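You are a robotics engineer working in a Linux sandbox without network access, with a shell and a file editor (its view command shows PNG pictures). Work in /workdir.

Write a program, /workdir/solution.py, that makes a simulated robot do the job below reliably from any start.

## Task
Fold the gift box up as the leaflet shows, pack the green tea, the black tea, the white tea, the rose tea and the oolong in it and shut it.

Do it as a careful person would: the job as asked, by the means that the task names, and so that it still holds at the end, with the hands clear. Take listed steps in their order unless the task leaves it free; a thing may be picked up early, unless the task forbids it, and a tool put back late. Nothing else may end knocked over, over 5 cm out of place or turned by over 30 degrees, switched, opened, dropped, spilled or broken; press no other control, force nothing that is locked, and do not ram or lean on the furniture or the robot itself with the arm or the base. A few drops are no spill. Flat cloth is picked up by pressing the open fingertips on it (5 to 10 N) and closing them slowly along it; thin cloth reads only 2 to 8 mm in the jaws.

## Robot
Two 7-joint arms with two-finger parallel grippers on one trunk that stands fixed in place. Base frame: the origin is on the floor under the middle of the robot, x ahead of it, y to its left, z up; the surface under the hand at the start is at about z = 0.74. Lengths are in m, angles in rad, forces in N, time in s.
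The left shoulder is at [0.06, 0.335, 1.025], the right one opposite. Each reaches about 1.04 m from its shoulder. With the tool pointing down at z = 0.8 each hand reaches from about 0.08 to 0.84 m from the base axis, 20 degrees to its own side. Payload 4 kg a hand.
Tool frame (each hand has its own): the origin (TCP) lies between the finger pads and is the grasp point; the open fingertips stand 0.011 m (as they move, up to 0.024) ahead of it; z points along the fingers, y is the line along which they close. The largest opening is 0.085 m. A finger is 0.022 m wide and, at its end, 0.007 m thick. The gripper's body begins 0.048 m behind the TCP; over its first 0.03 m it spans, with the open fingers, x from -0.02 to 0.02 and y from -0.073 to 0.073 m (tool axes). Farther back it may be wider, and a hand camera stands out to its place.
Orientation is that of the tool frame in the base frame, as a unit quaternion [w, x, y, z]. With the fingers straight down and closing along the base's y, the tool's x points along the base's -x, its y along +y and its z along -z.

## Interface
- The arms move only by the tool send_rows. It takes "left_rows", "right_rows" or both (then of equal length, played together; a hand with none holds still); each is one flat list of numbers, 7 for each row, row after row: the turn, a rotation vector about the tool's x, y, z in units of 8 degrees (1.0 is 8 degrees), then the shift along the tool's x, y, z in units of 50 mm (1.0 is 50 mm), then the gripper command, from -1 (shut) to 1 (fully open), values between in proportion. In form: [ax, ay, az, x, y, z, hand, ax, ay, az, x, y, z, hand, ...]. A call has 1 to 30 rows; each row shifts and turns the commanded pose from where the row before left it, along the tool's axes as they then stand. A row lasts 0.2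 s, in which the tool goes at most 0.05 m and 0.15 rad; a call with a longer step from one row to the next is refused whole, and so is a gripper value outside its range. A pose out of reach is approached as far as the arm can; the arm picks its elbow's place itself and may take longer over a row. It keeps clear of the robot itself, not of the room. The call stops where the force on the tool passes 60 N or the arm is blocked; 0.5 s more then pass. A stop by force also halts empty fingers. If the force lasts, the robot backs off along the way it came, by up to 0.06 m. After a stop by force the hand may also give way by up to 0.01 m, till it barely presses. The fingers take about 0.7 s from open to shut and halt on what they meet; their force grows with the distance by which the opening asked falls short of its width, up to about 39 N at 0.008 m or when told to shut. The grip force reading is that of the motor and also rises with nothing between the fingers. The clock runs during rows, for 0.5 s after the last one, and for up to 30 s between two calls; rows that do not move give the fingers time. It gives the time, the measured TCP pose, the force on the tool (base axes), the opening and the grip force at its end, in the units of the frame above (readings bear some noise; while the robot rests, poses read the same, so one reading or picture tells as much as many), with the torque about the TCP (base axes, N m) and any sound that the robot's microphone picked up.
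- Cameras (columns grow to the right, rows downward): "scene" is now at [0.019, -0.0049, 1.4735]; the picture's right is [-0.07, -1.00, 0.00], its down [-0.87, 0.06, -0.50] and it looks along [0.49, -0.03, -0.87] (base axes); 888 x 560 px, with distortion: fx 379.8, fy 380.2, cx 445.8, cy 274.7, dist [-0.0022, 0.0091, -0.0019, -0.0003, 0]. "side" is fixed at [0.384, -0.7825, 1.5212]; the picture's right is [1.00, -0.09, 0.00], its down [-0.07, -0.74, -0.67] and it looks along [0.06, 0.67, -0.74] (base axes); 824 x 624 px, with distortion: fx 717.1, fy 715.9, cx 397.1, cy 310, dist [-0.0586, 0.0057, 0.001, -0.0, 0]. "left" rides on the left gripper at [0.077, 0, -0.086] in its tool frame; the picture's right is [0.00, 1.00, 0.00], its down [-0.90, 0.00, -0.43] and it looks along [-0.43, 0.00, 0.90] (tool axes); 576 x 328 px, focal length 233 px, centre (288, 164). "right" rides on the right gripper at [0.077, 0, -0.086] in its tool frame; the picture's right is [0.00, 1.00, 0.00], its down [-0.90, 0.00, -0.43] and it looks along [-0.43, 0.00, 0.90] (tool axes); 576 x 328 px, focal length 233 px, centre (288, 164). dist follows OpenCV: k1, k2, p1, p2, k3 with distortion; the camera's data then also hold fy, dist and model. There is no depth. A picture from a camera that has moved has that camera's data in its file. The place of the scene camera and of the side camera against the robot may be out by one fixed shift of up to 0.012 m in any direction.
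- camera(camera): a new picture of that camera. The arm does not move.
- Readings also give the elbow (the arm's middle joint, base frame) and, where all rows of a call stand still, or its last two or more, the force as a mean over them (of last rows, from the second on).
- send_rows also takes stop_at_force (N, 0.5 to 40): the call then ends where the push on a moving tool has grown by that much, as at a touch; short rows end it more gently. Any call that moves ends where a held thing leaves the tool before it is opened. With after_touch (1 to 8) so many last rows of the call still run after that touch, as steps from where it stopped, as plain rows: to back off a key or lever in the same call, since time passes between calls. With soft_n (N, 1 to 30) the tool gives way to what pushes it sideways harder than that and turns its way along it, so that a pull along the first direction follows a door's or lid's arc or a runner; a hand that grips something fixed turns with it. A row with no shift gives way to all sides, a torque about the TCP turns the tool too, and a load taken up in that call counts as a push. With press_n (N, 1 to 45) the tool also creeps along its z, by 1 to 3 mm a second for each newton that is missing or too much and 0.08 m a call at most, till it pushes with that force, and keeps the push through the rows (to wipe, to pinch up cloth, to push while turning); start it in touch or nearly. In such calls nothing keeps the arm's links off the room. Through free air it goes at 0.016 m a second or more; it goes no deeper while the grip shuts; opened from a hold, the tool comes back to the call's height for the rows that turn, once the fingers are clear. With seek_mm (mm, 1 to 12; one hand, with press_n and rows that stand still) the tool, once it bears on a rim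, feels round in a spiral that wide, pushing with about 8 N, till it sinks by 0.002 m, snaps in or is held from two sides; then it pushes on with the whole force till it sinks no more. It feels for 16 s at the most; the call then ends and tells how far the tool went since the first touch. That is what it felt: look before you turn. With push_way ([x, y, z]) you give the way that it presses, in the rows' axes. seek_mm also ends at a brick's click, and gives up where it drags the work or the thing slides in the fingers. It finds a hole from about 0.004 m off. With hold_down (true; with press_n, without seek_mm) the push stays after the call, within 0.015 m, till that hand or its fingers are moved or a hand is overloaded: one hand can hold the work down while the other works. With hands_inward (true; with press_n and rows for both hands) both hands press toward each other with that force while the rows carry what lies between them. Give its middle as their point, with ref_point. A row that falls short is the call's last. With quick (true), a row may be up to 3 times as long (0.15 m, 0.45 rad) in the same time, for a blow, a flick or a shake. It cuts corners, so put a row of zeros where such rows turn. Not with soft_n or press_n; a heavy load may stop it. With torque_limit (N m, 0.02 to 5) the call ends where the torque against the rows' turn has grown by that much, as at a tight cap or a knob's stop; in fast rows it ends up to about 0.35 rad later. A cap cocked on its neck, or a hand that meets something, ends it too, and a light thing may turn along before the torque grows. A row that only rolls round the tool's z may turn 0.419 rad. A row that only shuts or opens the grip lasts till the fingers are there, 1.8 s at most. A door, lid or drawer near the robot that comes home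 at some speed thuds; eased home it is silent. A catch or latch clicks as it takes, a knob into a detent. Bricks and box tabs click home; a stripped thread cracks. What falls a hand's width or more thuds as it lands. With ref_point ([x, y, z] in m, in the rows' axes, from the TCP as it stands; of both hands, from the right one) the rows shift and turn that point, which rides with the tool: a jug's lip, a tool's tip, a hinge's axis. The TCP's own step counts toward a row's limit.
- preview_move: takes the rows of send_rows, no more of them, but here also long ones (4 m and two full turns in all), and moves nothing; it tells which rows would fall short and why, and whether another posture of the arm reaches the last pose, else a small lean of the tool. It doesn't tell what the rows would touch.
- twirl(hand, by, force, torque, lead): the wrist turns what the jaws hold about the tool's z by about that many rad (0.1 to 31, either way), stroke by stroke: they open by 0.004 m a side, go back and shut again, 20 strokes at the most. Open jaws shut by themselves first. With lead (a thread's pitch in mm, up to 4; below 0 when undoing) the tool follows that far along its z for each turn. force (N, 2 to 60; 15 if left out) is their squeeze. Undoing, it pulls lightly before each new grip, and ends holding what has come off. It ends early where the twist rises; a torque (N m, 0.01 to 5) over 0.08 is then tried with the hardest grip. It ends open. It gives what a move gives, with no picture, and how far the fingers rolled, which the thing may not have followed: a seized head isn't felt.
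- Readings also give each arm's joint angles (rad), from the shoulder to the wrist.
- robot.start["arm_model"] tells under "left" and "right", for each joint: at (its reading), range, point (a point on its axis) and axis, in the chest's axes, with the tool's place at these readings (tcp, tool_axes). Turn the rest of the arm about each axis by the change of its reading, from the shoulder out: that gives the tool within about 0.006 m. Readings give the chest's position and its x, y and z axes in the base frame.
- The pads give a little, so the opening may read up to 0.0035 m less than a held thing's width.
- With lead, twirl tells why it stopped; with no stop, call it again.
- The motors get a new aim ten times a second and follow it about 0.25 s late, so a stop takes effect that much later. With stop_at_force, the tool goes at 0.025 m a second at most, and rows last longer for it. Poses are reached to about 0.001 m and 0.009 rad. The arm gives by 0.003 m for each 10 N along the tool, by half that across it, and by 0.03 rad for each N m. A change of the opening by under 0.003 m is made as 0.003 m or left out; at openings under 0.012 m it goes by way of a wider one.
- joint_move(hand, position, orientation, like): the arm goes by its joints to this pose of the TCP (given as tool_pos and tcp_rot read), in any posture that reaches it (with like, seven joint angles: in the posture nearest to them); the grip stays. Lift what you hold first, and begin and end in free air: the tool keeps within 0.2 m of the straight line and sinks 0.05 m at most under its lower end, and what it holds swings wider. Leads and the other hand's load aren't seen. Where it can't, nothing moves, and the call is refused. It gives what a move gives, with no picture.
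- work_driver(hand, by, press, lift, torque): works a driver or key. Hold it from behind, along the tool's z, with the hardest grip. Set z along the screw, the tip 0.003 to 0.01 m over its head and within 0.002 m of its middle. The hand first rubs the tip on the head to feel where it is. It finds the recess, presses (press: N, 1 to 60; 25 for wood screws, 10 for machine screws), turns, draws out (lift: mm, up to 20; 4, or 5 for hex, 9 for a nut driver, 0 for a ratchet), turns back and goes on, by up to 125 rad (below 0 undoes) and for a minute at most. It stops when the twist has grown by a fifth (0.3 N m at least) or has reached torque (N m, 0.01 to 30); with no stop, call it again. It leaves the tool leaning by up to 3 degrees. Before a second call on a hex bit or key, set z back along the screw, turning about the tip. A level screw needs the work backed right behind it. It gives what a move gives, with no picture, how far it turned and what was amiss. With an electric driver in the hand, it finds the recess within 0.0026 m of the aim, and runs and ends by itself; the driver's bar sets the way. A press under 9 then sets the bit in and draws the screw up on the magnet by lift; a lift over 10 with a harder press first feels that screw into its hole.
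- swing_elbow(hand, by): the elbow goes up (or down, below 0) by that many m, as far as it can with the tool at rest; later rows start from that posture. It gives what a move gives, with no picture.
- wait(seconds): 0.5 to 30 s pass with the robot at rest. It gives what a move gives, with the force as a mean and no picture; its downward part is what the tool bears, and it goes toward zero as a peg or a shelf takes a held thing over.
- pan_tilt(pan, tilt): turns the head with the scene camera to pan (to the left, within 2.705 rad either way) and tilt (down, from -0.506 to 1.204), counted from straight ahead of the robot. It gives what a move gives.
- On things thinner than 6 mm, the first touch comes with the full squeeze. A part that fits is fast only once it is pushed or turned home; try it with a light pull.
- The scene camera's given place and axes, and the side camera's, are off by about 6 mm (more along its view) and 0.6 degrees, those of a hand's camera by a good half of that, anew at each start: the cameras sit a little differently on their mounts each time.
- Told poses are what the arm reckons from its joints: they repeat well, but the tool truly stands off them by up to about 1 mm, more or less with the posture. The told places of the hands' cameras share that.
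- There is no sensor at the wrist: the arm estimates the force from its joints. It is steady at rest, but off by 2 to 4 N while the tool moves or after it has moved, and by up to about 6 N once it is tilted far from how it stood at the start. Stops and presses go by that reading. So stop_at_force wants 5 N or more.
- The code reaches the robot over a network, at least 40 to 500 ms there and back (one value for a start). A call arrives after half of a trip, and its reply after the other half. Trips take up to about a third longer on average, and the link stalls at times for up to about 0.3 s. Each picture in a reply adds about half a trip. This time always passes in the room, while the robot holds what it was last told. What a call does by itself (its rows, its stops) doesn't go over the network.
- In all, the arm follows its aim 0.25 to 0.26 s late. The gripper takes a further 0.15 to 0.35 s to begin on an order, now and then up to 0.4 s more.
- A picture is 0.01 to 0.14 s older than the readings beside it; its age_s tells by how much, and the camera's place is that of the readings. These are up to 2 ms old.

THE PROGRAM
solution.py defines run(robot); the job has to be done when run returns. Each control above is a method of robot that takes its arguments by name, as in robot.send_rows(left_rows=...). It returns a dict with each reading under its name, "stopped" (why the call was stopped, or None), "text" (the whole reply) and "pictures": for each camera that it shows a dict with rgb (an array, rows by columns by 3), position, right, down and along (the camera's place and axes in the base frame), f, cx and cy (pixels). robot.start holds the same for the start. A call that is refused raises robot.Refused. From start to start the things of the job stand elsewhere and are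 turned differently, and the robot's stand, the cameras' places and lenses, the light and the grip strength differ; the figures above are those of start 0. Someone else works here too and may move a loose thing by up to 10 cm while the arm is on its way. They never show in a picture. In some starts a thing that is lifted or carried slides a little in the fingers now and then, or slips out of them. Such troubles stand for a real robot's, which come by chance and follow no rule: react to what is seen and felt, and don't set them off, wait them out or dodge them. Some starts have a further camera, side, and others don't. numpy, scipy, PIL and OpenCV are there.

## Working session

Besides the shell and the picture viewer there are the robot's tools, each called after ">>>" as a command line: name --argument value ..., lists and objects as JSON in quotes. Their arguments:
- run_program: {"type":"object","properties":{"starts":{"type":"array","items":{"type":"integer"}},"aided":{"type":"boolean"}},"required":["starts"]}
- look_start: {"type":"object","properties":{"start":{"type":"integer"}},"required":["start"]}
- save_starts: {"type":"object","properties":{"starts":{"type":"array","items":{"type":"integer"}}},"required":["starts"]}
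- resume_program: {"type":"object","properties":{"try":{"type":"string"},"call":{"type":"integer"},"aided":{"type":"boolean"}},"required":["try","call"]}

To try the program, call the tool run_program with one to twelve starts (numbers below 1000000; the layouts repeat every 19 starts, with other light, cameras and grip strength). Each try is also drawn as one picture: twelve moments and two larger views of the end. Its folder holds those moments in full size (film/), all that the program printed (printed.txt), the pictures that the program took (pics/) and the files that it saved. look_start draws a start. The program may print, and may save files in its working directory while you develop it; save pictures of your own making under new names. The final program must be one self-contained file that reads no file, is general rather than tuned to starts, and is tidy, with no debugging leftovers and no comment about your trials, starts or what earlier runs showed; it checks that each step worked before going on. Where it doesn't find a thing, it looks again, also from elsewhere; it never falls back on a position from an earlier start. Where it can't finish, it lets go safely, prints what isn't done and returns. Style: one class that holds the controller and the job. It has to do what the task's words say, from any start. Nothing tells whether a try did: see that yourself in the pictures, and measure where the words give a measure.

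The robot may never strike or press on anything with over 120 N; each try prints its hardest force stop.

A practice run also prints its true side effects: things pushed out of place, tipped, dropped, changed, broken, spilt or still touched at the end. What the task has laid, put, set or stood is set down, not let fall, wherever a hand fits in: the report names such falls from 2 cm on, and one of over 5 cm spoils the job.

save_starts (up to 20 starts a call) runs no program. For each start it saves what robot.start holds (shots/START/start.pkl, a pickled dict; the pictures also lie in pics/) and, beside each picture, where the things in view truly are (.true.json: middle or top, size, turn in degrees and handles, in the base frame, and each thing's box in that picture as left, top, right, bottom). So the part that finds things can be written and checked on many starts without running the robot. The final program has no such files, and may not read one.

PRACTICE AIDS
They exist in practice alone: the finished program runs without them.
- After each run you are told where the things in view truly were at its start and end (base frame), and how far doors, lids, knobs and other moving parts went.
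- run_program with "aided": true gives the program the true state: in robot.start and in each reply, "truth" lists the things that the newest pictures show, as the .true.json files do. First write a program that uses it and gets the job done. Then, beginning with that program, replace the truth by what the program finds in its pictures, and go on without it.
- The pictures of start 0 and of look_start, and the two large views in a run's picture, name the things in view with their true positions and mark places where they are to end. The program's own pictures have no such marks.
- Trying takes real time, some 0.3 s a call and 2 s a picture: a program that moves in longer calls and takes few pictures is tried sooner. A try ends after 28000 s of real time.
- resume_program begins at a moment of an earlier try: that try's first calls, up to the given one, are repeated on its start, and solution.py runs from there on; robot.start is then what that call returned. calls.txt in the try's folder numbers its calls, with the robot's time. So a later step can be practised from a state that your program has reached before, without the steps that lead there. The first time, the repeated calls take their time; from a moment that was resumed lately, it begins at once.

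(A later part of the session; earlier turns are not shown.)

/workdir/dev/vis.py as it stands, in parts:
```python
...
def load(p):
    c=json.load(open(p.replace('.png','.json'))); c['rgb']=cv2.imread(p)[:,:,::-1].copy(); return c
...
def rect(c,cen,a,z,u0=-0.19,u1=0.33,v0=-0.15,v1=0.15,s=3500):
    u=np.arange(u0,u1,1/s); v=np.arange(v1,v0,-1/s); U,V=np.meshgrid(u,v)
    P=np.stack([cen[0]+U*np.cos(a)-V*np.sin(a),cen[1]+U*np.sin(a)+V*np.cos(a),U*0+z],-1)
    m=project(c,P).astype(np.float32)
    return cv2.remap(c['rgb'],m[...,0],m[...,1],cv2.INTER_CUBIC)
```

```bash
cd /workdir/dev; cat job8.py job11.py job12.py vis.py mont.py top.py mk.sh p.sh d1.py
```

```text
def lidpt(D,E,s,o=0):
    """(u,z) of the point s along the lid from E, o off its outer face"""
    c,n=cs(D); p=np.array([81.5+43*c,1.4+43*n]); c,n=cs(D+E)
    return p+s*np.array([c,n])+(1.4+o)*np.array([n,-c])
class Job8(Job7):
    def raise_(j,top=70):
        j.RH=Rx(-25)@DOWN
        j.press('left',-30,12,j.RH,20)
        R=lean(0,0,90); p0=np.array([277,0,12.]); D=np.array([81.5,0,1.4])
        j.go(right=[j.T([284,0,70],R,44),j.T(p0+[7,0,0],R,44),j.T(p0,R,0,5)]); j.show('grip')
        p0=p0+[2.5,0,0]
        j.go(right=[j.T(D+Ry(-a)@(p0-D),Ry(-a)@R,0) for a in np.linspace(0,top,10)[1:]]+[(None,None,None,10)]); j.show('raised'); j.look(box=False)
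        a=top*0.6
        j.go(right=[j.T(D+Ry(-x)@(p0-D),Ry(-x)@R,0) for x in (top*0.8,a)]+[j.T(D+Ry(-a)@(p0-D),Ry(-a)@R,40,4),j.T(D+Ry(-a)@(p0-D+[0,0,40]),Ry(-a)@R,40),j.T([285,0,170],R,0)]); j.show('released')
        j.look()
    def pushpt(j,D,E,R,s=148,n=1,N=0):
        q=lidpt(D,E,s,6-N/2); return j.ball([q[0],0,q[1]],R,n)
    def shank(j,D,R,gap=0,n=1):
        q=lidpt(D,0,155); return j.T([q[0]+7+gap,0,q[1]-22],R,0,n)
    def backwall(j):
        R=lean(0,0,90)
        j.go(right=[j.shank(25,R,30),j.shank(10,R,12),j.shank(15,R),j.shank(22,R),j.shank(30,R)]); j.show('behind',('right',))
        j.go(right=[j.shank(D,R) for D in (38,45,52,60,68,75,82,90,95,100,104,108)])
        j.go(right=[j.shank(108,R,n=15)]); j.show('held',('right',))
        j.go(right=[j.shank(D,R) for D in (95,80,65,50,40,30)]); j.show('rest',('right',)); j.look()
def run(robot):
    j=Job8(robot); j.look(); j.raise_(); j.backwall()
    j.go(left=[j.T([-30,12,80],j.RH),j.T([0,220,130],DOWN)]); j.look()
class Job9(Job8):
    def holdfront(j):
        j.RH=lean(90,40,270); a=-j.RH[:,2]; p=np.array([-78,48,27.])
        j.go(left=j.turn(180,270,[-30,220,130])+[j.T(p+a*70,j.RH,30),j.T(p,j.RH,30),j.T(p,j.RH,5,4)]); j.show('holding')
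    def letfront(j):
        a=-j.RH[:,2]; p=np.array([-78,48,27.])
        j.go(left=[j.T(p,j.RH,20,4),j.T(p+a*110,j.RH,20)]); j.show('let go')
    def raise_(j,top=57):
        R=lean(0,0,90); p0=np.array([277,0,12.]); D=np.array([81.5,0,1.4])
        j.go(right=[j.T([284,0,70],R,44),j.T(p0+[7,0,0],R,44),j.T(p0,R,0,5)]); j.show('grip')
        p0=p0+[2.5,0,0]
        j.go(right=[j.T(D+Ry(-a)@(p0-D),Ry(-a)@R,0) for a in np.linspace(0,top,9)[1:]]+[(None,None,None,10)]); j.show('raised'); j.look(box=False)
        a=top*0.5
        j.go(right=[j.T(D+Ry(-x)@(p0-D),Ry(-x)@R,0) for x in (top*0.83,top*0.66,a)]+[j.T(D+Ry(-a)@(p0-D),Ry(-a)@R,40,4),j.T(D+Ry(-a)@(p0-D+[0,0,40]),Ry(-a)@R,40),j.T([285,0,170],R,0)]); j.show('released')
        j.look()
    def close(j):
        R=lean(0,0,90)
        j.go(right=[j.shank(D,R) for D in (40,50,60,70,80,90)]); j.show('up',('right',))
        for E in (15,30,45,55,62):
            j.go(right=[j.pushpt(90,E-7,R,138),j.pushpt(90,E,R,138)]); j.show(f'E {E}',('right',))
        j.look(box=False); j.letfront()
        for E in (68,73,77,81,85,88,91,95):
            j.go(right=[j.pushpt(90,E,R,138)]); j.show(f'E {E}',('right',))
        j.look(box=False)
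        j.go(right=[j.pushpt(90,80,R,138,3),j.T([-50,0,130],R)]); j.show('off'); j.look('right'); j.look('left')
def run(robot):
    j=Job9(robot); j.look(); j.holdfront(); j.raise_(); j.backwall(); j.close()
class Job10(Job9):
    def close(j):
        RG=Rx(-20)@Ry(-15)@DOWN; R=Rx(15)@DOWN; v=-35
        j.go(left=j.turn(270,180,[-80,150,130]),right=j.turn(90,180,[200,-190,190])); j.look()
        g=np.array([-69.5,40,49.5])-RG@[-11,0,0]
        j.go(left=[j.T(g+[0,0,30],RG),j.T(g+[0,0,4],RG),j.T(g+[0,0,4],RG)]); j.show('over')
        j.go(left=[j.T(g+[0,0,-8],RG,n=3)]); j.show('guide')
        def sh(D,gap=0): q=lidpt(D,0,155); return j.T([q[0]+11+gap,v,q[1]-22],R)
        def on(D,E,s=128,n=1): q=lidpt(D,E,s); return j.T(np.array([q[0],v,q[1]+1])-R@[11,0,0],R,0,n)
        j.go(right=[j.T([290,-130,160],R),sh(35,15)]+[sh(D) for D in (42,50,60,70,80,90)]); j.show('up')
        j.go(right=[on(88,E) for E in (12,20,28,36,44,52)])
        for E in (58,63,68,73,77,81,85):
            j.go(right=[on(88,E-3),on(88,E+2)]); j.show(f'E {E}')
            if np.linalg.norm(j.force('right'))>12: break
        j.go(left=[j.T(g+[0,0,2],RG,n=2),j.T(g+[-15,20,50],RG)]); j.show('guide off'); j.look('left',box=False)
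        for E in (88,91,94,97,100):
            j.go(right=[on(90,E,n=2)]); j.show(f'E {E}',('right',))
            if j.force('right')[2]>12: break
        j.go(right=[(None,None,None,25)])
        j.look('left',box=False)
        for E in (88,84,78): j.go(right=[on(90,E,n=2)]); j.show(f'E {E}',('right',))
        j.go(right=[on(90,60)]); j.look('left',box=False); j.r.wait(seconds=20); j.look('left',box=False); j.look(box=False)
def run(robot):
    j=Job10(robot); j.look(); j.RH=lean(90,40,270); j.w['left']=0.005
    j.go(right=[j.T([290,0,85],lean(0,0,90)),j.T([290,-190,190],lean(0,0,90))])
    j.setbox(0.43,-0.04,-90); j.go(left=[j.T([-78,48,27],j.RH,5,4)],v=0.02); j.letfront(); j.look(); j.close()

def run(robot):
    j=Job10(robot); j.look()
    j.go(right=j.turn(180,90,[0,-170,130])); j.drag(0.37,-0.04,0); j.lidflap(128)
    j.holdfront(); j.raise_(); j.backwall()
    j.go(right=[j.T([290,0,85],lean(0,0,90)),j.T([290,-190,190],lean(0,0,90))])
    j.setbox(0.43,-0.04,-90); j.go(left=[j.T([-78,48,27],j.RH,5,4)],v=0.02); j.letfront(); j.look(); j.close()
class Job11(Job10):
    def lidflap(j,top=120):
        RH=lean(180,25,180)
        j.press('left',160,0,RH,42,(7,0))
        f=Fold(j,'right',(278,0),0,33,cam=1); r=f.r; W=85; pre=17
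        f.go([f.pad(r+6,-0+70,5,W),f.pad(r+6,5,5,W,2),f.pad(r+6,-2,5,W,2)]); f.sh('down')
        f.go([f.pad(r-pre,-2,5,W,3)]); j.show('push')
        f.go([f.edge(a,r-pre*min(1,1-(a-40)/90),5,W) for a in np.linspace(10,76,7)]); j.show('lifted')
        f.go([f.edge(a,r-6,5,W) for a in (90,105,top)]+[(None,None,None,15)]); j.show('lifted')
        f.go([f.pad(15,24,5,W),f.pad(32,24,5,W),f.pad(32,70,5,W)]); f.sh('released')
        j.go(left=[j.T([160,0,90],RH),j.T([100,220,130],DOWN)])
        j.look()
    def raise_(j,top=107):
        R=lean(0,0,90)
        def G(D,Fa,W=0,pull=4,up=0,n=1,out=0):
            c,m=cs(D); p=np.array([81.5,0,1.4])+(196.5+pull)*np.array([c,0,m]); Q=Ry(90-D-Fa)
            return j.T(p+Q@[out,0,12+up],Q@R,W,n)
        j.go(right=[G(0,90,50,0,60,out=7),G(0,90,50,0,out=7),G(0,90,0,0,n=5)]); j.show('grip')
        fa=lambda D: 90-D*0.52
        for Ds in ((0,10,20,30,40,50),(60,70,80,90),(98,top)):
            j.go(right=[G(D,fa(D)) for D in Ds]); j.show('raised')
        j.go(right=[(None,None,None,15)]); j.show('held'); j.look(box=False)
        j.go(right=[G(D,fa(D),pull=2) for D in (95,85,75,65,55)]+[G(48,65,0,1),G(48,65,40,1,n=4),G(48,65,40,1,50)]); j.show('released')
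        j.go(right=[j.T([150,-190,220],lean(0,0,90))])
        j.look()
def run(robot):
    j=Job11(robot); j.look()
    j.go(right=[j.T([290,0,110],lean(0,0,90),50)])
    j.holdfront(); j.setbox(0.42,-0.04,-90); j.go(left=[j.T([-78,48,27],j.RH,5,4)],v=0.02); j.raise_()
    j.letfront(); j.look(); j.close()
class Job12(Job11):
    def close(j,D0=41):
        R0=lean(0,0,90); v=-15; RS=Rx(-25)@Ry(-26)@DOWN; RB=Rx(-35)@DOWN
        def rear(p,lam,W,n=1): return j.T([p[0],v,p[1]],Ry(-lam)@R0,W,n,off=(0,W/2,0))
        def corner(D,gap=0,up=0): return rear(lidpt(D,8,154.5)+[gap,up-24],0,66)
        def clamp(phi,Fa,s=129,rho=20,pre=0,n=1):
            c,m=cs(Fa); d=np.array([153.5+rho*c+1.4*m-s,rho*m-1.4*c+1.4])
            return rear(lidpt(90,90-phi,s-pre),np.degrees(np.arctan2(d[1],d[0]))-phi,np.hypot(*d),n)
        j.go(left=j.turn(270,180,[-60,130,130])); j.look()
        st=np.array([-83.5,10,22.])-RS@[-11,0,0]
        j.go(left=[j.T(st+[-10,0,60],RS),j.T(st+[-6,0,0],RS),j.T(st,RS)],right=[corner(D0,18,70),corner(D0,18)]); j.show('ready')
        j.go(right=[corner(D) for D in np.linspace(D0,80,6)]); j.show('up')
        j.go(right=[rear(lidpt(90,E,130),0,66) for E in (5,12,20,28,36)]); j.show('over')
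        RM=Rx(-10)@DOWN
        j.go(right=[rear(lidpt(90,E,131),0,58) for E in (44,52,60)]); j.show('down')
        j.go(left=[j.T(st+[-15,10,4],RS),j.T([-125,60,30],Rx(-15)@Ry(-12)@DOWN),j.T([-110,140,50],RM)]); j.show('stop off')
        j.go(right=[rear(lidpt(90,68,131),0,58,3)],left=[j.T([105,150,70],RM)]); j.show('down'); j.look(box=False)
        j.go(left=[j.T([105,-10,70],RB),j.T([103,-10,26],RB),j.T([94,-10,26],RB,n=2)]); j.show('backstop')
        j.go(right=[rear(lidpt(90,73,129),8,58,2),clamp(17,45,n=3)]); j.show('near'); j.look(box=False)
        j.go(right=[clamp(17,Fa,pre=4.5*(Fa-60)/43,n=2) for Fa in (60,75,90,103)],left=[j.T([89.5,-10,26],RB,n=8)]); j.show('folded')
        j.go(right=[clamp(phi,103,pre=4.5,n=2) for phi in (14,11,9)]); j.show('in')
        W=31
        for phi in (7,5,3,1,-1):
            p=lidpt(90,90-phi,125+(9-phi)*0.2)
            j.go(right=[rear(p,np.degrees(np.arcsin((p[1]-48.5)/W)),W,2)],left=[j.T([94-4.5*max(phi-3,0)/6,-10,26],RB,n=2)]); j.show(f'phi {phi}')
        j.go(right=[(None,None,None,15)])
        j.go(right=[rear([-45,60],0,W,4),rear([-45,110],0,W)]); j.show('off')
        j.go(left=[j.T([110,-10,26],RB,n=3),j.T([110,60,110],RB)]); j.look('right',box=False); j.r.wait(seconds=20); j.look('right',box=False); j.look(box=False)
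    def pack(j):
        slots={'left':[(35,53),(-29,53),(3,0)],'right':[(35,-53),(-29,-53)]}
        j.look(); teas=[t for t in j.truth if 'tea' in t['name'] or t['name']=='oolong']
        for t in teas:
            c=j.B.T@(np.array(t['centre'])-j.O)*1000; h='left' if c[1]>0 else 'right'; cam=270 if h=='left' else 90
            a=(t['yaw']+45)%90-45; R=lean(0,0,cam+a); R1=lean(0,0,cam); u,v=slots[h].pop(0); G=0 if t['name']=='oolong' else 41
            j.go(**{h:[j.T([*c[:2],75],R,62),j.T([*c[:2],6],R,62,geo=44),j.T([*c[:2],6],R,G,4,geo=44)]}); j.show('grip %s %.0f'%(t['name'],j.last[h+'_grip_force']),(h,))
            j.carry=1
            j.go(**{h:[j.T([*c[:2],62],R,G,geo=44),j.T([u,v,62],R1,G,geo=44),j.T([u,v,14],R1,G,geo=44),j.T([u,v,8.5],R1,G,2,geo=44)]}); j.show('down',(h,)); j.carry=0
            j.go(**{h:[j.T([u,v,8.5],R1,50,3,geo=44),j.T([u,v,75],R1,50),j.T([u,SG[h]*170,90],R1,50)]})
        j.look(); print([(t['name'],(j.B.T@(np.array(t['centre'])-j.O)*1000).round(),t['yaw']) for t in j.truth if 'tea' in t['name'] or t['name']=='oolong'])
def run(robot):
    j=Job12(robot); j.look(); j.close()
import numpy as np, cv2, json
def load(p):
    c=json.load(open(p.replace('.png','.json'))); c['rgb']=cv2.imread(p)[:,:,::-1].copy(); return c
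def project(c,P):
    P=np.asarray(P,float); d=P-np.array(c['position']); z=d@np.array(c['along']); x=d@np.array(c['right'])/z; y=d@np.array(c['down'])/z
    if 'dist' in c:
        k1,k2,p1,p2,k3=c['dist']; r=x*x+y*y; g=1+k1*r+k2*r*r+k3*r**3
        x,y=x*g+2*p1*x*y+p2*(r+2*x*x),y*g+p1*(r+2*y*y)+2*p2*x*y
    return np.stack([c['f']*x+c['cx'],c.get('fy',c['f'])*y+c['cy']],-1)
def rect(c,cen,a,z,u0=-0.19,u1=0.33,v0=-0.15,v1=0.15,s=3500):
    u=np.arange(u0,u1,1/s); v=np.arange(v1,v0,-1/s); U,V=np.meshgrid(u,v)
    P=np.stack([cen[0]+U*np.cos(a)-V*np.sin(a),cen[1]+U*np.sin(a)+V*np.cos(a),U*0+z],-1)
    m=project(c,P).astype(np.float32)
    return cv2.remap(c['rgb'],m[...,0],m[...,1],cv2.INTER_CUBIC)
import sys,cv2,numpy as np
out=sys.argv[1]; cols=int(sys.argv[2]); ims=[]
for a in sys.argv[3:]:
    p=a.split(':'); im=cv2.imread(p[0])
    if len(p)>1:
        x0,y0,x1,y1=map(int,p[1].split(',')); im=im[y0:y1,x0:x1]
    W=1500//cols; im=cv2.resize(im,(W,int(im.shape[0]*W/im.shape[1])),interpolation=cv2.INTER_CUBIC)
    cv2.putText(im,p[0].split('/')[-1],(4,14),0,0.5,(0,255,255),1); ims.append(im)
rows=[]
for i in range(0,len(ims),cols):
    r=ims[i:i+cols]; H=max(x.shape[0] for x in r); R=np.zeros((H,W*cols,3),np.uint8)
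    for k,x in enumerate(r): R[:x.shape[0],k*W:(k+1)*W]=x
    rows.append(R)
cv2.imwrite(out,np.vstack(rows))
import sys; sys.path.insert(0,'/workdir/dev')
from vis import *
ims=[]
for i in range(19):
    c=load(f'/workdir/shots/{i}/pics/000_scene.png')
    x=np.arange(1.0,0.12,-0.003); y=np.arange(0.56,-0.56,-0.003); Y,X=np.meshgrid(y,x)
    m=project(c,np.stack([X,Y,X*0+0.74],-1)).astype(np.float32)
    im=cv2.remap(c['rgb'],m[...,0],m[...,1],cv2.INTER_LINEAR)[:,:,::-1].copy()
    for xx in (0.2,0.3,0.7,0.8):
        r=int((1.0-xx)/0.003); im[r,::3]=(255,255,0)
    im[::3,int(0.56/0.003)]=(255,255,0)
    cv2.putText(im,str(i),(4,20),0,0.7,(0,255,255),2); ims.append(im)
ims.append(ims[0]*0)
cv2.imwrite('/tmp/m.png',np.vstack([np.hstack(ims[k:k+5]) for k in range(0,20,5)]))
#!/bin/bash
cd /workdir/dev; cat lib.py "$@" > ../solution.py; python3 -m py_compile ../solution.py
#!/bin/bash
cat $(ls -d /workdir/runs/* | tail -1)/printed.txt | sed -E 's/ (lbe|rbe)=[0-9]+//g' | sed -n "${1:-1,200}p"
def run(robot):
    j=Job(robot); out=[]
    def shot(c,tag):
        p=j.pic(c); out.append(dict(tag=tag,cam=c,pic=dict(p),truth=j.truth,read={k:v for k,v in j.last.items() if k.startswith(('left','right'))}))
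    def park(h,cam=180): return [(np.array([0.36,SG[h]*0.36,1.0]),lean(0,0,cam),0)]
    j.go(left=park('left'),right=park('right')); j.r.pan_tilt(pan=0,tilt=1.05); shot('scene','park'); j.truebox(); tr=j.truth
    m=j.O+j.B@[0.06,0,0]
    for h,cam in (('left',270),('right',90)):
        for a in (180,cam):
            j.go(**{h:[(np.array([m[0],m[1],0.955])+0.03*np.array([*cs(a),0]),lean(0,0,a),0)]}); shot(h,f'survey {a}')
        for t in tr:
            if ('tea' in t['name'] or t['name']=='oolong') and t['centre'][1]*SG[h]>0:
                a=cam+(t['yaw']+45)%90-45
                j.go(**{h:[(np.array([*t['centre'][:2],0.83]),lean(0,0,a),0.062)]}); shot(h,t['name'])
        j.go(**{h:[(np.array([0.4,SG[h]*0.3,0.95]),lean(0,0,cam),0)]+park(h)})
    shot('scene','park')
    pickle.dump(out,open('data.pkl','wb'))
```

```bash
cd /workdir; ls runs/065_start17/pics | head -40; python3 - <<'E'
import pickle,numpy as np,cv2
for s in (17,8,13,2,12):
    d=pickle.load(open(f'runs/065_start{s}/data.pkl','rb'))
    for i,e in enumerate(d):
        cv2.imwrite(f'/tmp/d{s}_{i:02d}.png',e['pic']['rgb'][:,:,::-1])
    print(s,[(e['cam'],e['tag']) for e in d])
print({k:v for k,v in d[0]['pic'].items() if k!='rgb'})
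print({k:v for k,v in d[1]['pic'].items() if k!='rgb'})
for t in d[0]['truth']: print(t)
E
python3 dev/mont.py /tmp/m.png 2 /tmp/d17_00.png /tmp/d8_00.png /tmp/d13_00.png /tmp/d2_00.png
```

```text
000_left.json
000_left.png
000_right.json
000_right.png
000_scene.json
000_scene.png
000_side.json
000_side.png
003_scene.json
003_scene.png
005_left.json
005_left.png
008_left.json
008_left.png
010_left.json
010_left.png
013_left.json
013_left.png
015_left.json
015_left.png
019_right.json
019_right.png
022_right.json
022_right.png
024_right.json
024_right.png
026_right.json
026_right.png
029_scene.json
029_scene.png
17 [('scene', 'park'), ('left', 'survey 180'), ('left', 'survey 270'), ('left', 'green tea'), ('left', 'black tea'), ('left', 'white tea'), ('right', 'survey 180'), ('right', 'survey 90'), ('right', 'rose tea'), ('right', 'oolong'), ('scene', 'park')]
8 [('scene', 'park'), ('left', 'survey 180'), ('left', 'survey 270'), ('left', 'green tea'), ('left', 'black tea'), ('left', 'white tea'), ('right', 'survey 180'), ('right', 'survey 90'), ('right', 'rose tea'), ('right', 'oolong'), ('scene', 'park')]
13 [('scene', 'park'), ('left', 'survey 180'), ('left', 'survey 270'), ('left', 'green tea'), ('left', 'black tea'), ('left', 'white tea'), ('right', 'survey 180'), ('right', 'survey 90'), ('right', 'rose tea'), ('right', 'oolong'), ('scene', 'park')]
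2 [('scene', 'park'), ('left', 'survey 180'), ('left', 'survey 270'), ('left', 'green tea'), ('left', 'black tea'), ('left', 'white tea'), ('right', 'survey 180'), ('right', 'survey 90'), ('right', 'rose tea'), ('right', 'oolong'), ('scene', 'park')]
12 [('scene', 'park'), ('left', 'survey 180'), ('left', 'survey 270'), ('left', 'green tea'), ('left', 'black tea'), ('left', 'white tea'), ('right', 'survey 180'), ('right', 'survey 90'), ('right', 'rose tea'), ('right', 'oolong'), ('scene', 'park')]
{'position': array([ 0.0193, -0.    ,  1.4737]), 'right': array([-1.e-04, -1.e+00,  0.e+00]), 'down': array([-8.677e-01,  1.000e-04, -4.971e-01]), 'along': array([ 0.4971,  0.    , -0.8677]), 'f': 392.6, 'cx': 445.8, 'cy': 274.7, 'fy': 393.0, 'dist': array([-0.0022,  0.0091, -0.0019, -0.0003,  0.    ]), 'model': 'radial', 'age_s': 0.03}
{'position': array([ 0.4243, -0.0069,  1.0418]), 'right': array([-7.0e-04,  1.0e+00, -1.7e-03]), 'down': array([0.9012, 0.0013, 0.4332]), 'along': array([ 0.4332, -0.0012, -0.9012]), 'f': 232.6, 'cx': 288.0, 'cy': 164.0, 'age_s': 0.021}
{'name': 'gift box', 'centre': [0.471, -0.014, 0.741], 'size': [0.183, 0.163, 0.003], 'yaw': -84.0, 'tilt': 0, 'foot_top_z': [0.74, 0.743]}
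{'name': 'green tea', 'centre': [0.501, 0.21, 0.748], 'size': [0.044, 0.044, 0.017], 'yaw': 168.0, 'tilt': 0, 'foot_top_z': [0.74, 0.757]}
{'name': 'gift box inside', 'top': [0.473, -0.014, 0.743], 'size': [0.156, 0.126], 'yaw': -84.0}
{'name': 'black tea', 'centre': [0.411, 0.303, 0.748], 'size': [0.044, 0.044, 0.017], 'yaw': -75.0, 'tilt': 0, 'foot_top_z': [0.74, 0.757]}
{'name': 'white tea', 'centre': [0.583, 0.335, 0.748], 'size': [0.044, 0.044, 0.017], 'yaw': 116.0, 'tilt': 0, 'foot_top_z': [0.74, 0.757]}
{'name': 'rose tea', 'centre': [0.588, -0.208, 0.748], 'size': [0.044, 0.044, 0.017], 'yaw': -134.0, 'tilt': 0, 'foot_top_z': [0.74, 0.757]}
{'name': 'oolong', 'centre': [0.475, -0.318, 0.748], 'size': [0.044, 0.044, 0.017], 'yaw': -174.0, 'tilt': 0, 'foot_top_z': [0.74, 0.757]}
{'name': 'gift box right front ear', 'centre': [0.378, -0.137, 0.741], 'handles': [[0.356, -0.135, 0.741]], 'moves': 'turns', 'axis': [-0.1, 1.0, 0.0], 'pivot': [0.405, -0.135, 0.741], 'now': -0.0, 'shut_open': [90.0, 0.0]}
{'name': 'gift box right side', 'centre': [0.482, -0.126, 0.741], 'moves': 'turns', 'axis': [-1.0, -0.1, 0.0], 'pivot': [0.48, -0.105, 0.741], 'now': 0.0, 'shut_open': [90.0, 0.0]}
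{'name': 'gift box left front ear', 'centre': [0.355, 0.088, 0.741], 'handles': [[0.335, 0.077, 0.741]], 'moves': 'turns', 'axis': [-0.1, 1.0, 0.0], 'pivot': [0.382, 0.092, 0.741], 'now': -0.0, 'shut_open': [90.0, 0.0]}
{'name': 'gift box left side', 'centre': [0.46, 0.099, 0.741], 'moves': 'turns', 'axis': [1.0, 0.1, 0.0], 'pivot': [0.462, 0.077, 0.741], 'now': 0.0, 'shut_open': [90.0, 0.0]}
{'name': 'gift box left back ear', 'centre': [0.562, 0.109, 0.741], 'handles': [[0.581, 0.102, 0.741]], 'moves': 'turns', 'axis': [0.1, -1.0, 0.0], 'pivot': [0.538, 0.107, 0.741], 'now': 0.0, 'shut_open': [90.0, 0.0]}
{'name': 'gift box right back ear', 'centre': [0.584, -0.116, 0.741], 'handles': [[0.602, -0.11, 0.741]], 'moves': 'turns', 'axis': [0.1, -1.0, 0.0], 'pivot': [0.56, -0.119, 0.741], 'now': 0.0, 'shut_open': [90.0, 0.0]}
{'name': 'gift box inner wall', 'centre': [0.319, -0.029, 0.741], 'handles': [[0.306, -0.03, 0.741]], 'moves': 'turns', 'axis': [-0.1, 1.0, 0.0], 'pivot': [0.34, -0.027, 0.741], 'now': -0.0, 'shut_open': [90.0, 0.0]}
{'name': 'gift box wall top', 'centre': [0.344, -0.027, 0.741], 'moves': 'turns', 'axis': [-0.1, 1.0, 0.0], 'pivot': [0.347, -0.026, 0.741], 'now': -0.0, 'shut_open': [90.0, 0.0]}
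{'name': 'gift box front wall', 'centre': [0.368, -0.024, 0.741], 'moves': 'turns', 'axis': [-0.1, 1.0, 0.0], 'pivot': [0.39, -0.022, 0.741], 'now': -0.0, 'shut_open': [90.0, 0.0]}
```

View /tmp/m.png

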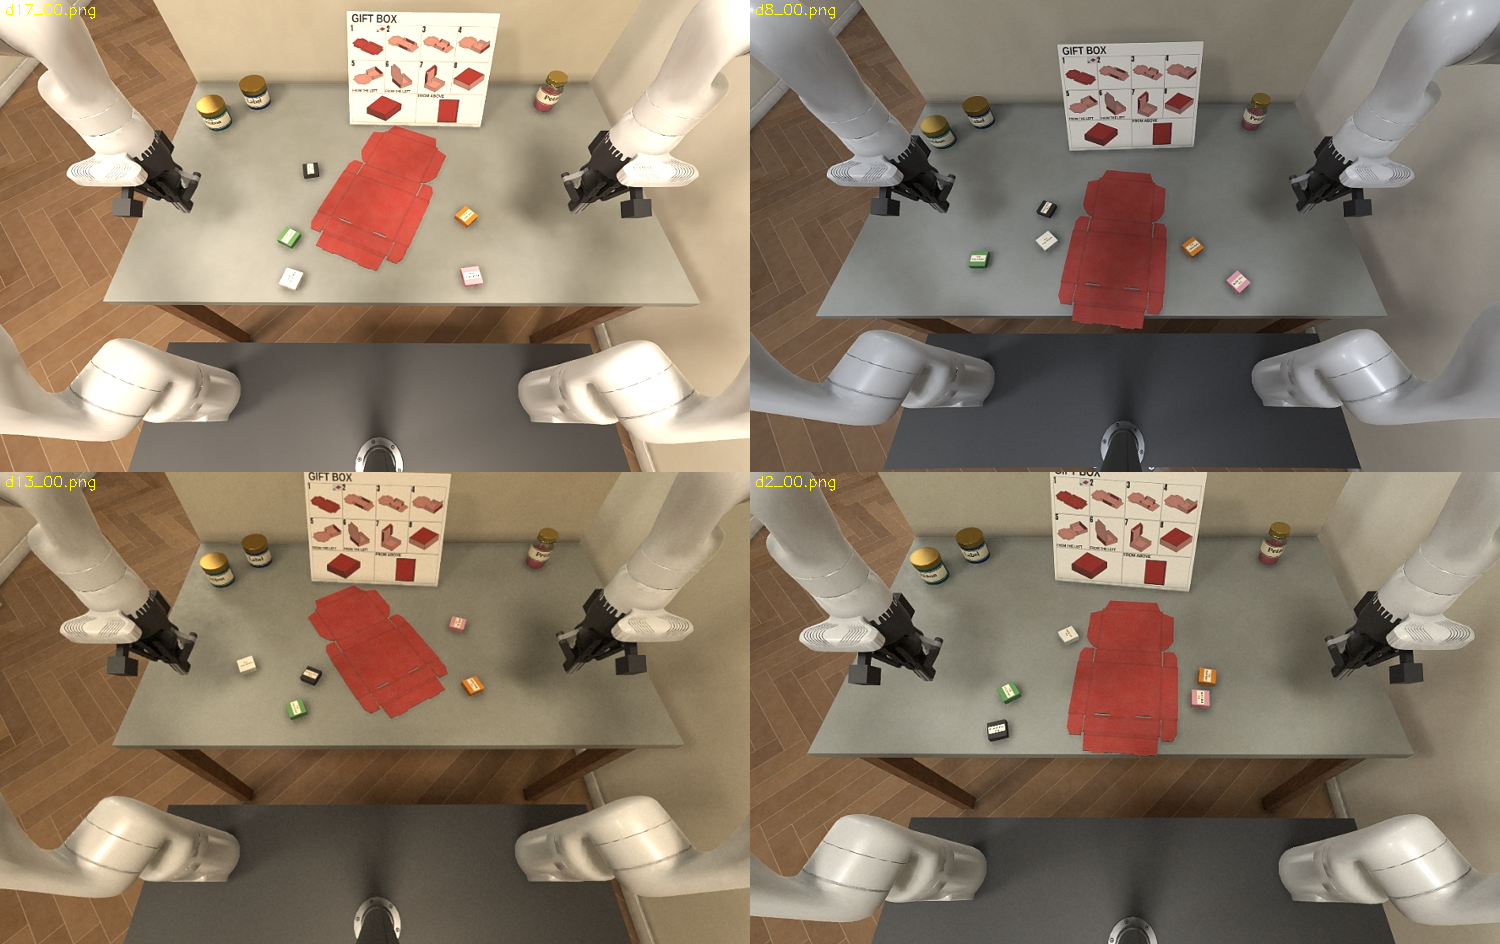

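```bash
cd /workdir; python3 dev/mont.py /tmp/m.png 3 /tmp/d17_0[1-9].png /tmp/d13_0[1-6].png
```

```text
(no output)
```

View /tmp/m.png

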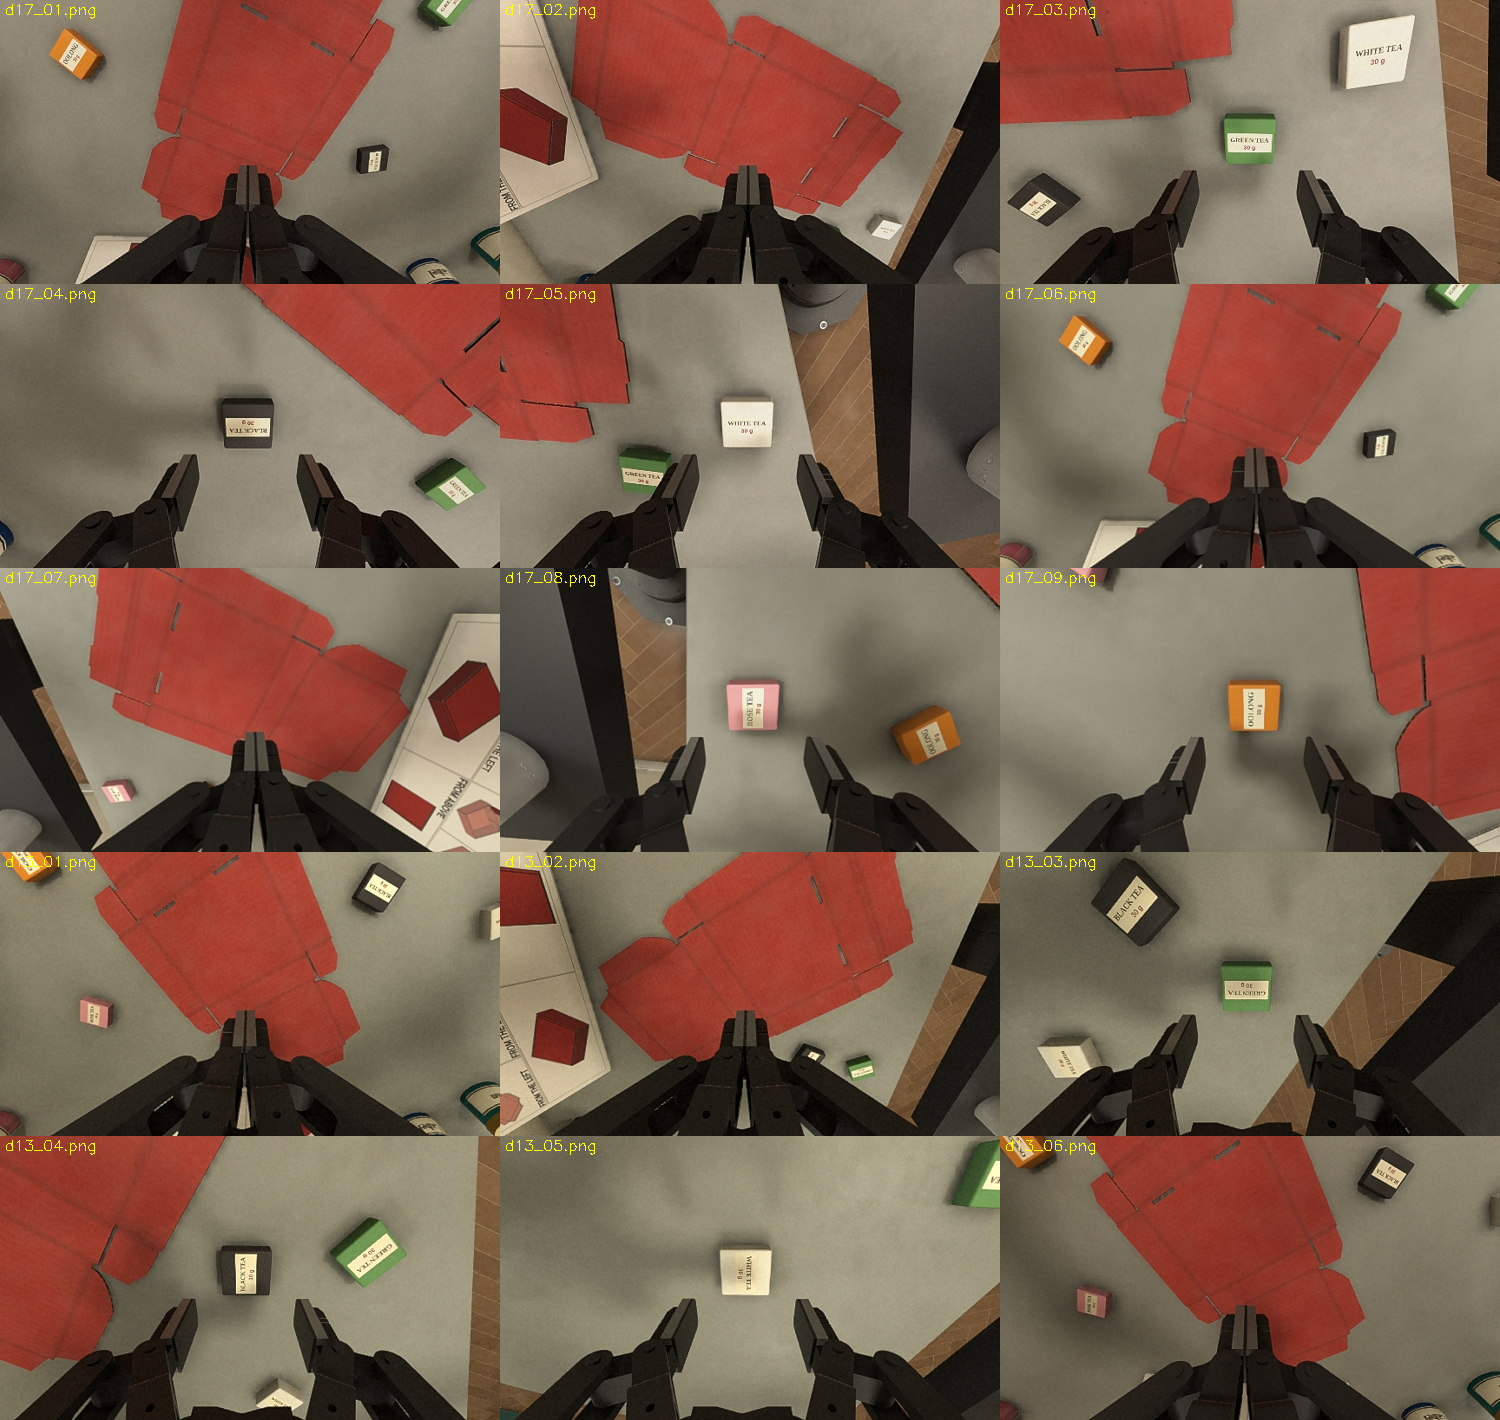

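```bash
cd /workdir; for r in 037 045 050 059 060 063 064; do echo $r $(ls runs/${r}_start12/pics | grep png | sed 's/.png//' | tr '\n' ' '); done; grep -l scene -r runs/0[3-6]*/calls.txt | head -20
```

```text
037 000_left 000_right 000_scene 000_side 001_side 003_side 021_side 052_side 070_side 073_side 093_right
045 147_side 158_right 161_side
050 164_side 184_side 204_side
059 206_side 212_side 225_side
060 226_side 236_side 239_side 241_side 244_side 258_left 263_left 268_left 271_left 272_side
063 244_side 245_side 263_side 265_side 273_side 276_side 282_side 288_left 296_right 299_right 300_side
064 264_side 266_side 274_side 277_side 289_right 292_right 293_side
```

```bash
cd /workdir; cat > /tmp/a.py <<'E'
import sys; sys.path.insert(0,'dev')
from vis import *
import pickle,glob
for i in range(19):
    t=json.load(open(f'shots/{i}/pics/000_scene.true.json')); t=t['things'] if isinstance(t,dict) else t
    o=[]
    for x in t:
        if 'tea' in x['name'] or x['name']=='oolong':
            c=np.array(x['centre']); sh=np.array([.06,.335*np.sign(c[1]),1.025]); d=np.linalg.norm([c[0],c[1],1.07]-sh)
            o.append(f"{x['name'][:2]}({c[0]:.2f},{c[1]:.2f}){'!%.3f'%d if d<.27 else ''}")
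        elif 'gift' not in x['name']: o.append(f"{x['name']}{x.get('centre')}")
    print(i,*o)
st=pickle.load(open('shots/0/start.pkl','rb'))
for j in st['arm_model']['left']['joints'] if 'joints' in st['arm_model']['left'] else [st['arm_model']['left']]: print(j)
print([k for k in st])
E
python3 /tmp/a.py; cat runs/065_start9/printed.txt | cut -c1-400; grep -h STOP runs/0[4-6]*/printed.txt | cut -c1-170 | sed -E 's/[0-9]+/N/g' | sort | uniq -c
```

```text
0 gr(0.41,0.11) bl(0.44,0.19) wh(0.49,0.27) ro(0.55,-0.32) oo(0.39,-0.39)
1 gr(0.46,0.35) bl(0.27,0.23)!0.243 wh(0.33,0.31) ro(0.61,-0.10) oo(0.42,-0.29)
2 gr(0.47,0.31) bl(0.36,0.32) wh(0.65,0.17) ro(0.45,-0.17) oo(0.51,-0.20)
3 gr(0.48,0.14) bl(0.61,0.17) wh(0.41,0.13) ro(0.56,-0.26) oo(0.47,-0.33)
4 gr(0.54,0.27) bl(0.41,0.38) wh(0.40,0.24) ro(0.42,-0.22) oo(0.58,-0.40)
5 gr(0.48,0.14) bl(0.39,0.18) wh(0.31,0.14) ro(0.30,-0.30)!0.244 oo(0.46,-0.39)
6 gr(0.34,0.15) bl(0.62,0.23) wh(0.40,0.31) ro(0.32,-0.18) oo(0.42,-0.32)
7 gr(0.58,0.36) bl(0.43,0.23) wh(0.53,0.25) ro(0.57,-0.33) oo(0.66,-0.12)
8 gr(0.35,0.39) bl(0.52,0.23) wh(0.41,0.21) ro(0.29,-0.29)!0.237 oo(0.39,-0.19)
9 gr(0.39,0.31) bl(0.36,0.11) wh(0.36,0.19) ro(0.56,-0.36) oo(0.39,-0.33)
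10 gr(0.31,0.22) bl(0.65,0.28) wh(0.44,0.39) ro(0.66,-0.26) oo(0.42,-0.29)
11 gr(0.47,0.20) bl(0.36,0.19) wh(0.59,0.15) ro(0.31,-0.21) oo(0.46,-0.28)
12 gr(0.50,0.21) bl(0.41,0.30) wh(0.58,0.34) ro(0.59,-0.21) oo(0.47,-0.32)
13 gr(0.40,0.21) bl(0.51,0.18) wh(0.54,0.36) ro(0.69,-0.24) oo(0.47,-0.26)
14 gr(0.39,0.14) bl(0.61,0.24) wh(0.45,0.28) ro(0.41,-0.36) oo(0.49,-0.35)
15 gr(0.31,0.19) bl(0.37,0.28) wh(0.63,0.27) ro(0.38,-0.24) oo(0.48,-0.19)
16 gr(0.46,0.45) bl(0.59,0.33) wh(0.47,0.32) ro(0.53,-0.18) oo(0.52,-0.26)
17 gr(0.42,0.23) bl(0.65,0.20) wh(0.31,0.21) ro(0.32,-0.22) oo(0.49,-0.23)
18 gr(0.31,0.18) bl(0.51,0.14) wh(0.35,0.28) ro(0.47,-0.29) oo(0.38,-0.26)
{'at': [-0.04049, 0.50283, -0.60266, 1.38178, 0.28554, 1.34286, 2.57296], 'range': [[-3.05433, 3.05433], [-2.19911, 2.19911], [-3.05433, 3.05433], [0.03491, 2.53073], [-3.05433, 3.05433], [-2.04204, 2.04204], [-3.05433, 3.05433]], 'point': [[0.06, 0.33, -0.1284], [0.0598, 0.3354, 0.0], [0.1608, 0.3458, 0.1843], [0.2592, 0.3446, 0.3704], [0.4274, 0.23, 0.3252], [0.5144, 0.1743, 0.3013], [0.5145, 0.1743, 0.1339]], 'axis': [[0.0, 0.0, -1.0], [-0.0404, 0.9992, 0.0], [0.4815, 0.0195, 0.8762], [0.4629, 0.8433, -0.2731], [0.8214, -0.5239, -0.2253], [0.538, 0.843, 0.0013], [0.0014, 0.0007, -1.0]], 'slides': [False, False, False, False, False, False, False], 'tcp': [0.5147, 0.1744, -0.0082], 'tool_axes': [[-1.0, -0.0006, -0.0014], [-0.0006, 1.0, 0.0007], [0.0014, 0.0007, -1.0]]}
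['stopped', 'text', 'time_s', 'left_tool_pos', 'left_tcp_rot', 'left_force', 'left_ft_torque', 'left_grip_width', 'left_grip_force', 'left_joint angles', 'left_elbow', 'right_tool_pos', 'right_tcp_rot', 'right_force', 'right_ft_torque', 'right_grip_width', 'right_grip_force', 'right_joint angles', 'right_elbow', 'chest position', 'chest axes', 'head pan, tilt', 'pictures', 'arm_model']
  REACH ['right hand out of reach, approached as far as the arm can: row 7 (row 7: joint 4 at its end (1 is at the shoulder); short by 0.005 m and 0.14 rad)']
      1   STOP stopped in row N (left hand): the force on the tool passed its limit at N N (the readings are from after the stop); the commanded pose is now the mea
      5   STOP stopped in row N (right hand): the force on the tool passed its limit at N N (the readings are from after the stop); the commanded pose is now the me
      2   STOP stopped in row N (right hand): the held thing left the tool; the commanded pose is now the measured one
```

```bash
cd /workdir; cat > /tmp/a.py <<'E'
import sys; sys.path.insert(0,'dev')
from vis import *
import pickle
ims=[]
for s,i in ((17,2),(13,2)):
    d=pickle.load(open(f'runs/065_start{s}/data.pkl','rb'))
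    t=[t for t in d[0]['truth'] if t['name']=='gift box'][0]
    ims.append(rect(d[i]['pic'],t['centre'],np.radians(t['yaw']+90),0.7428,s=3000,u0=-0.185,u1=0.32,v0=-0.145,v1=0.145)[:,:,::-1])
cv2.imwrite('/tmp/m.png',np.vstack(ims))
E
python3 /tmp/a.py
```

```text
(no output)
```

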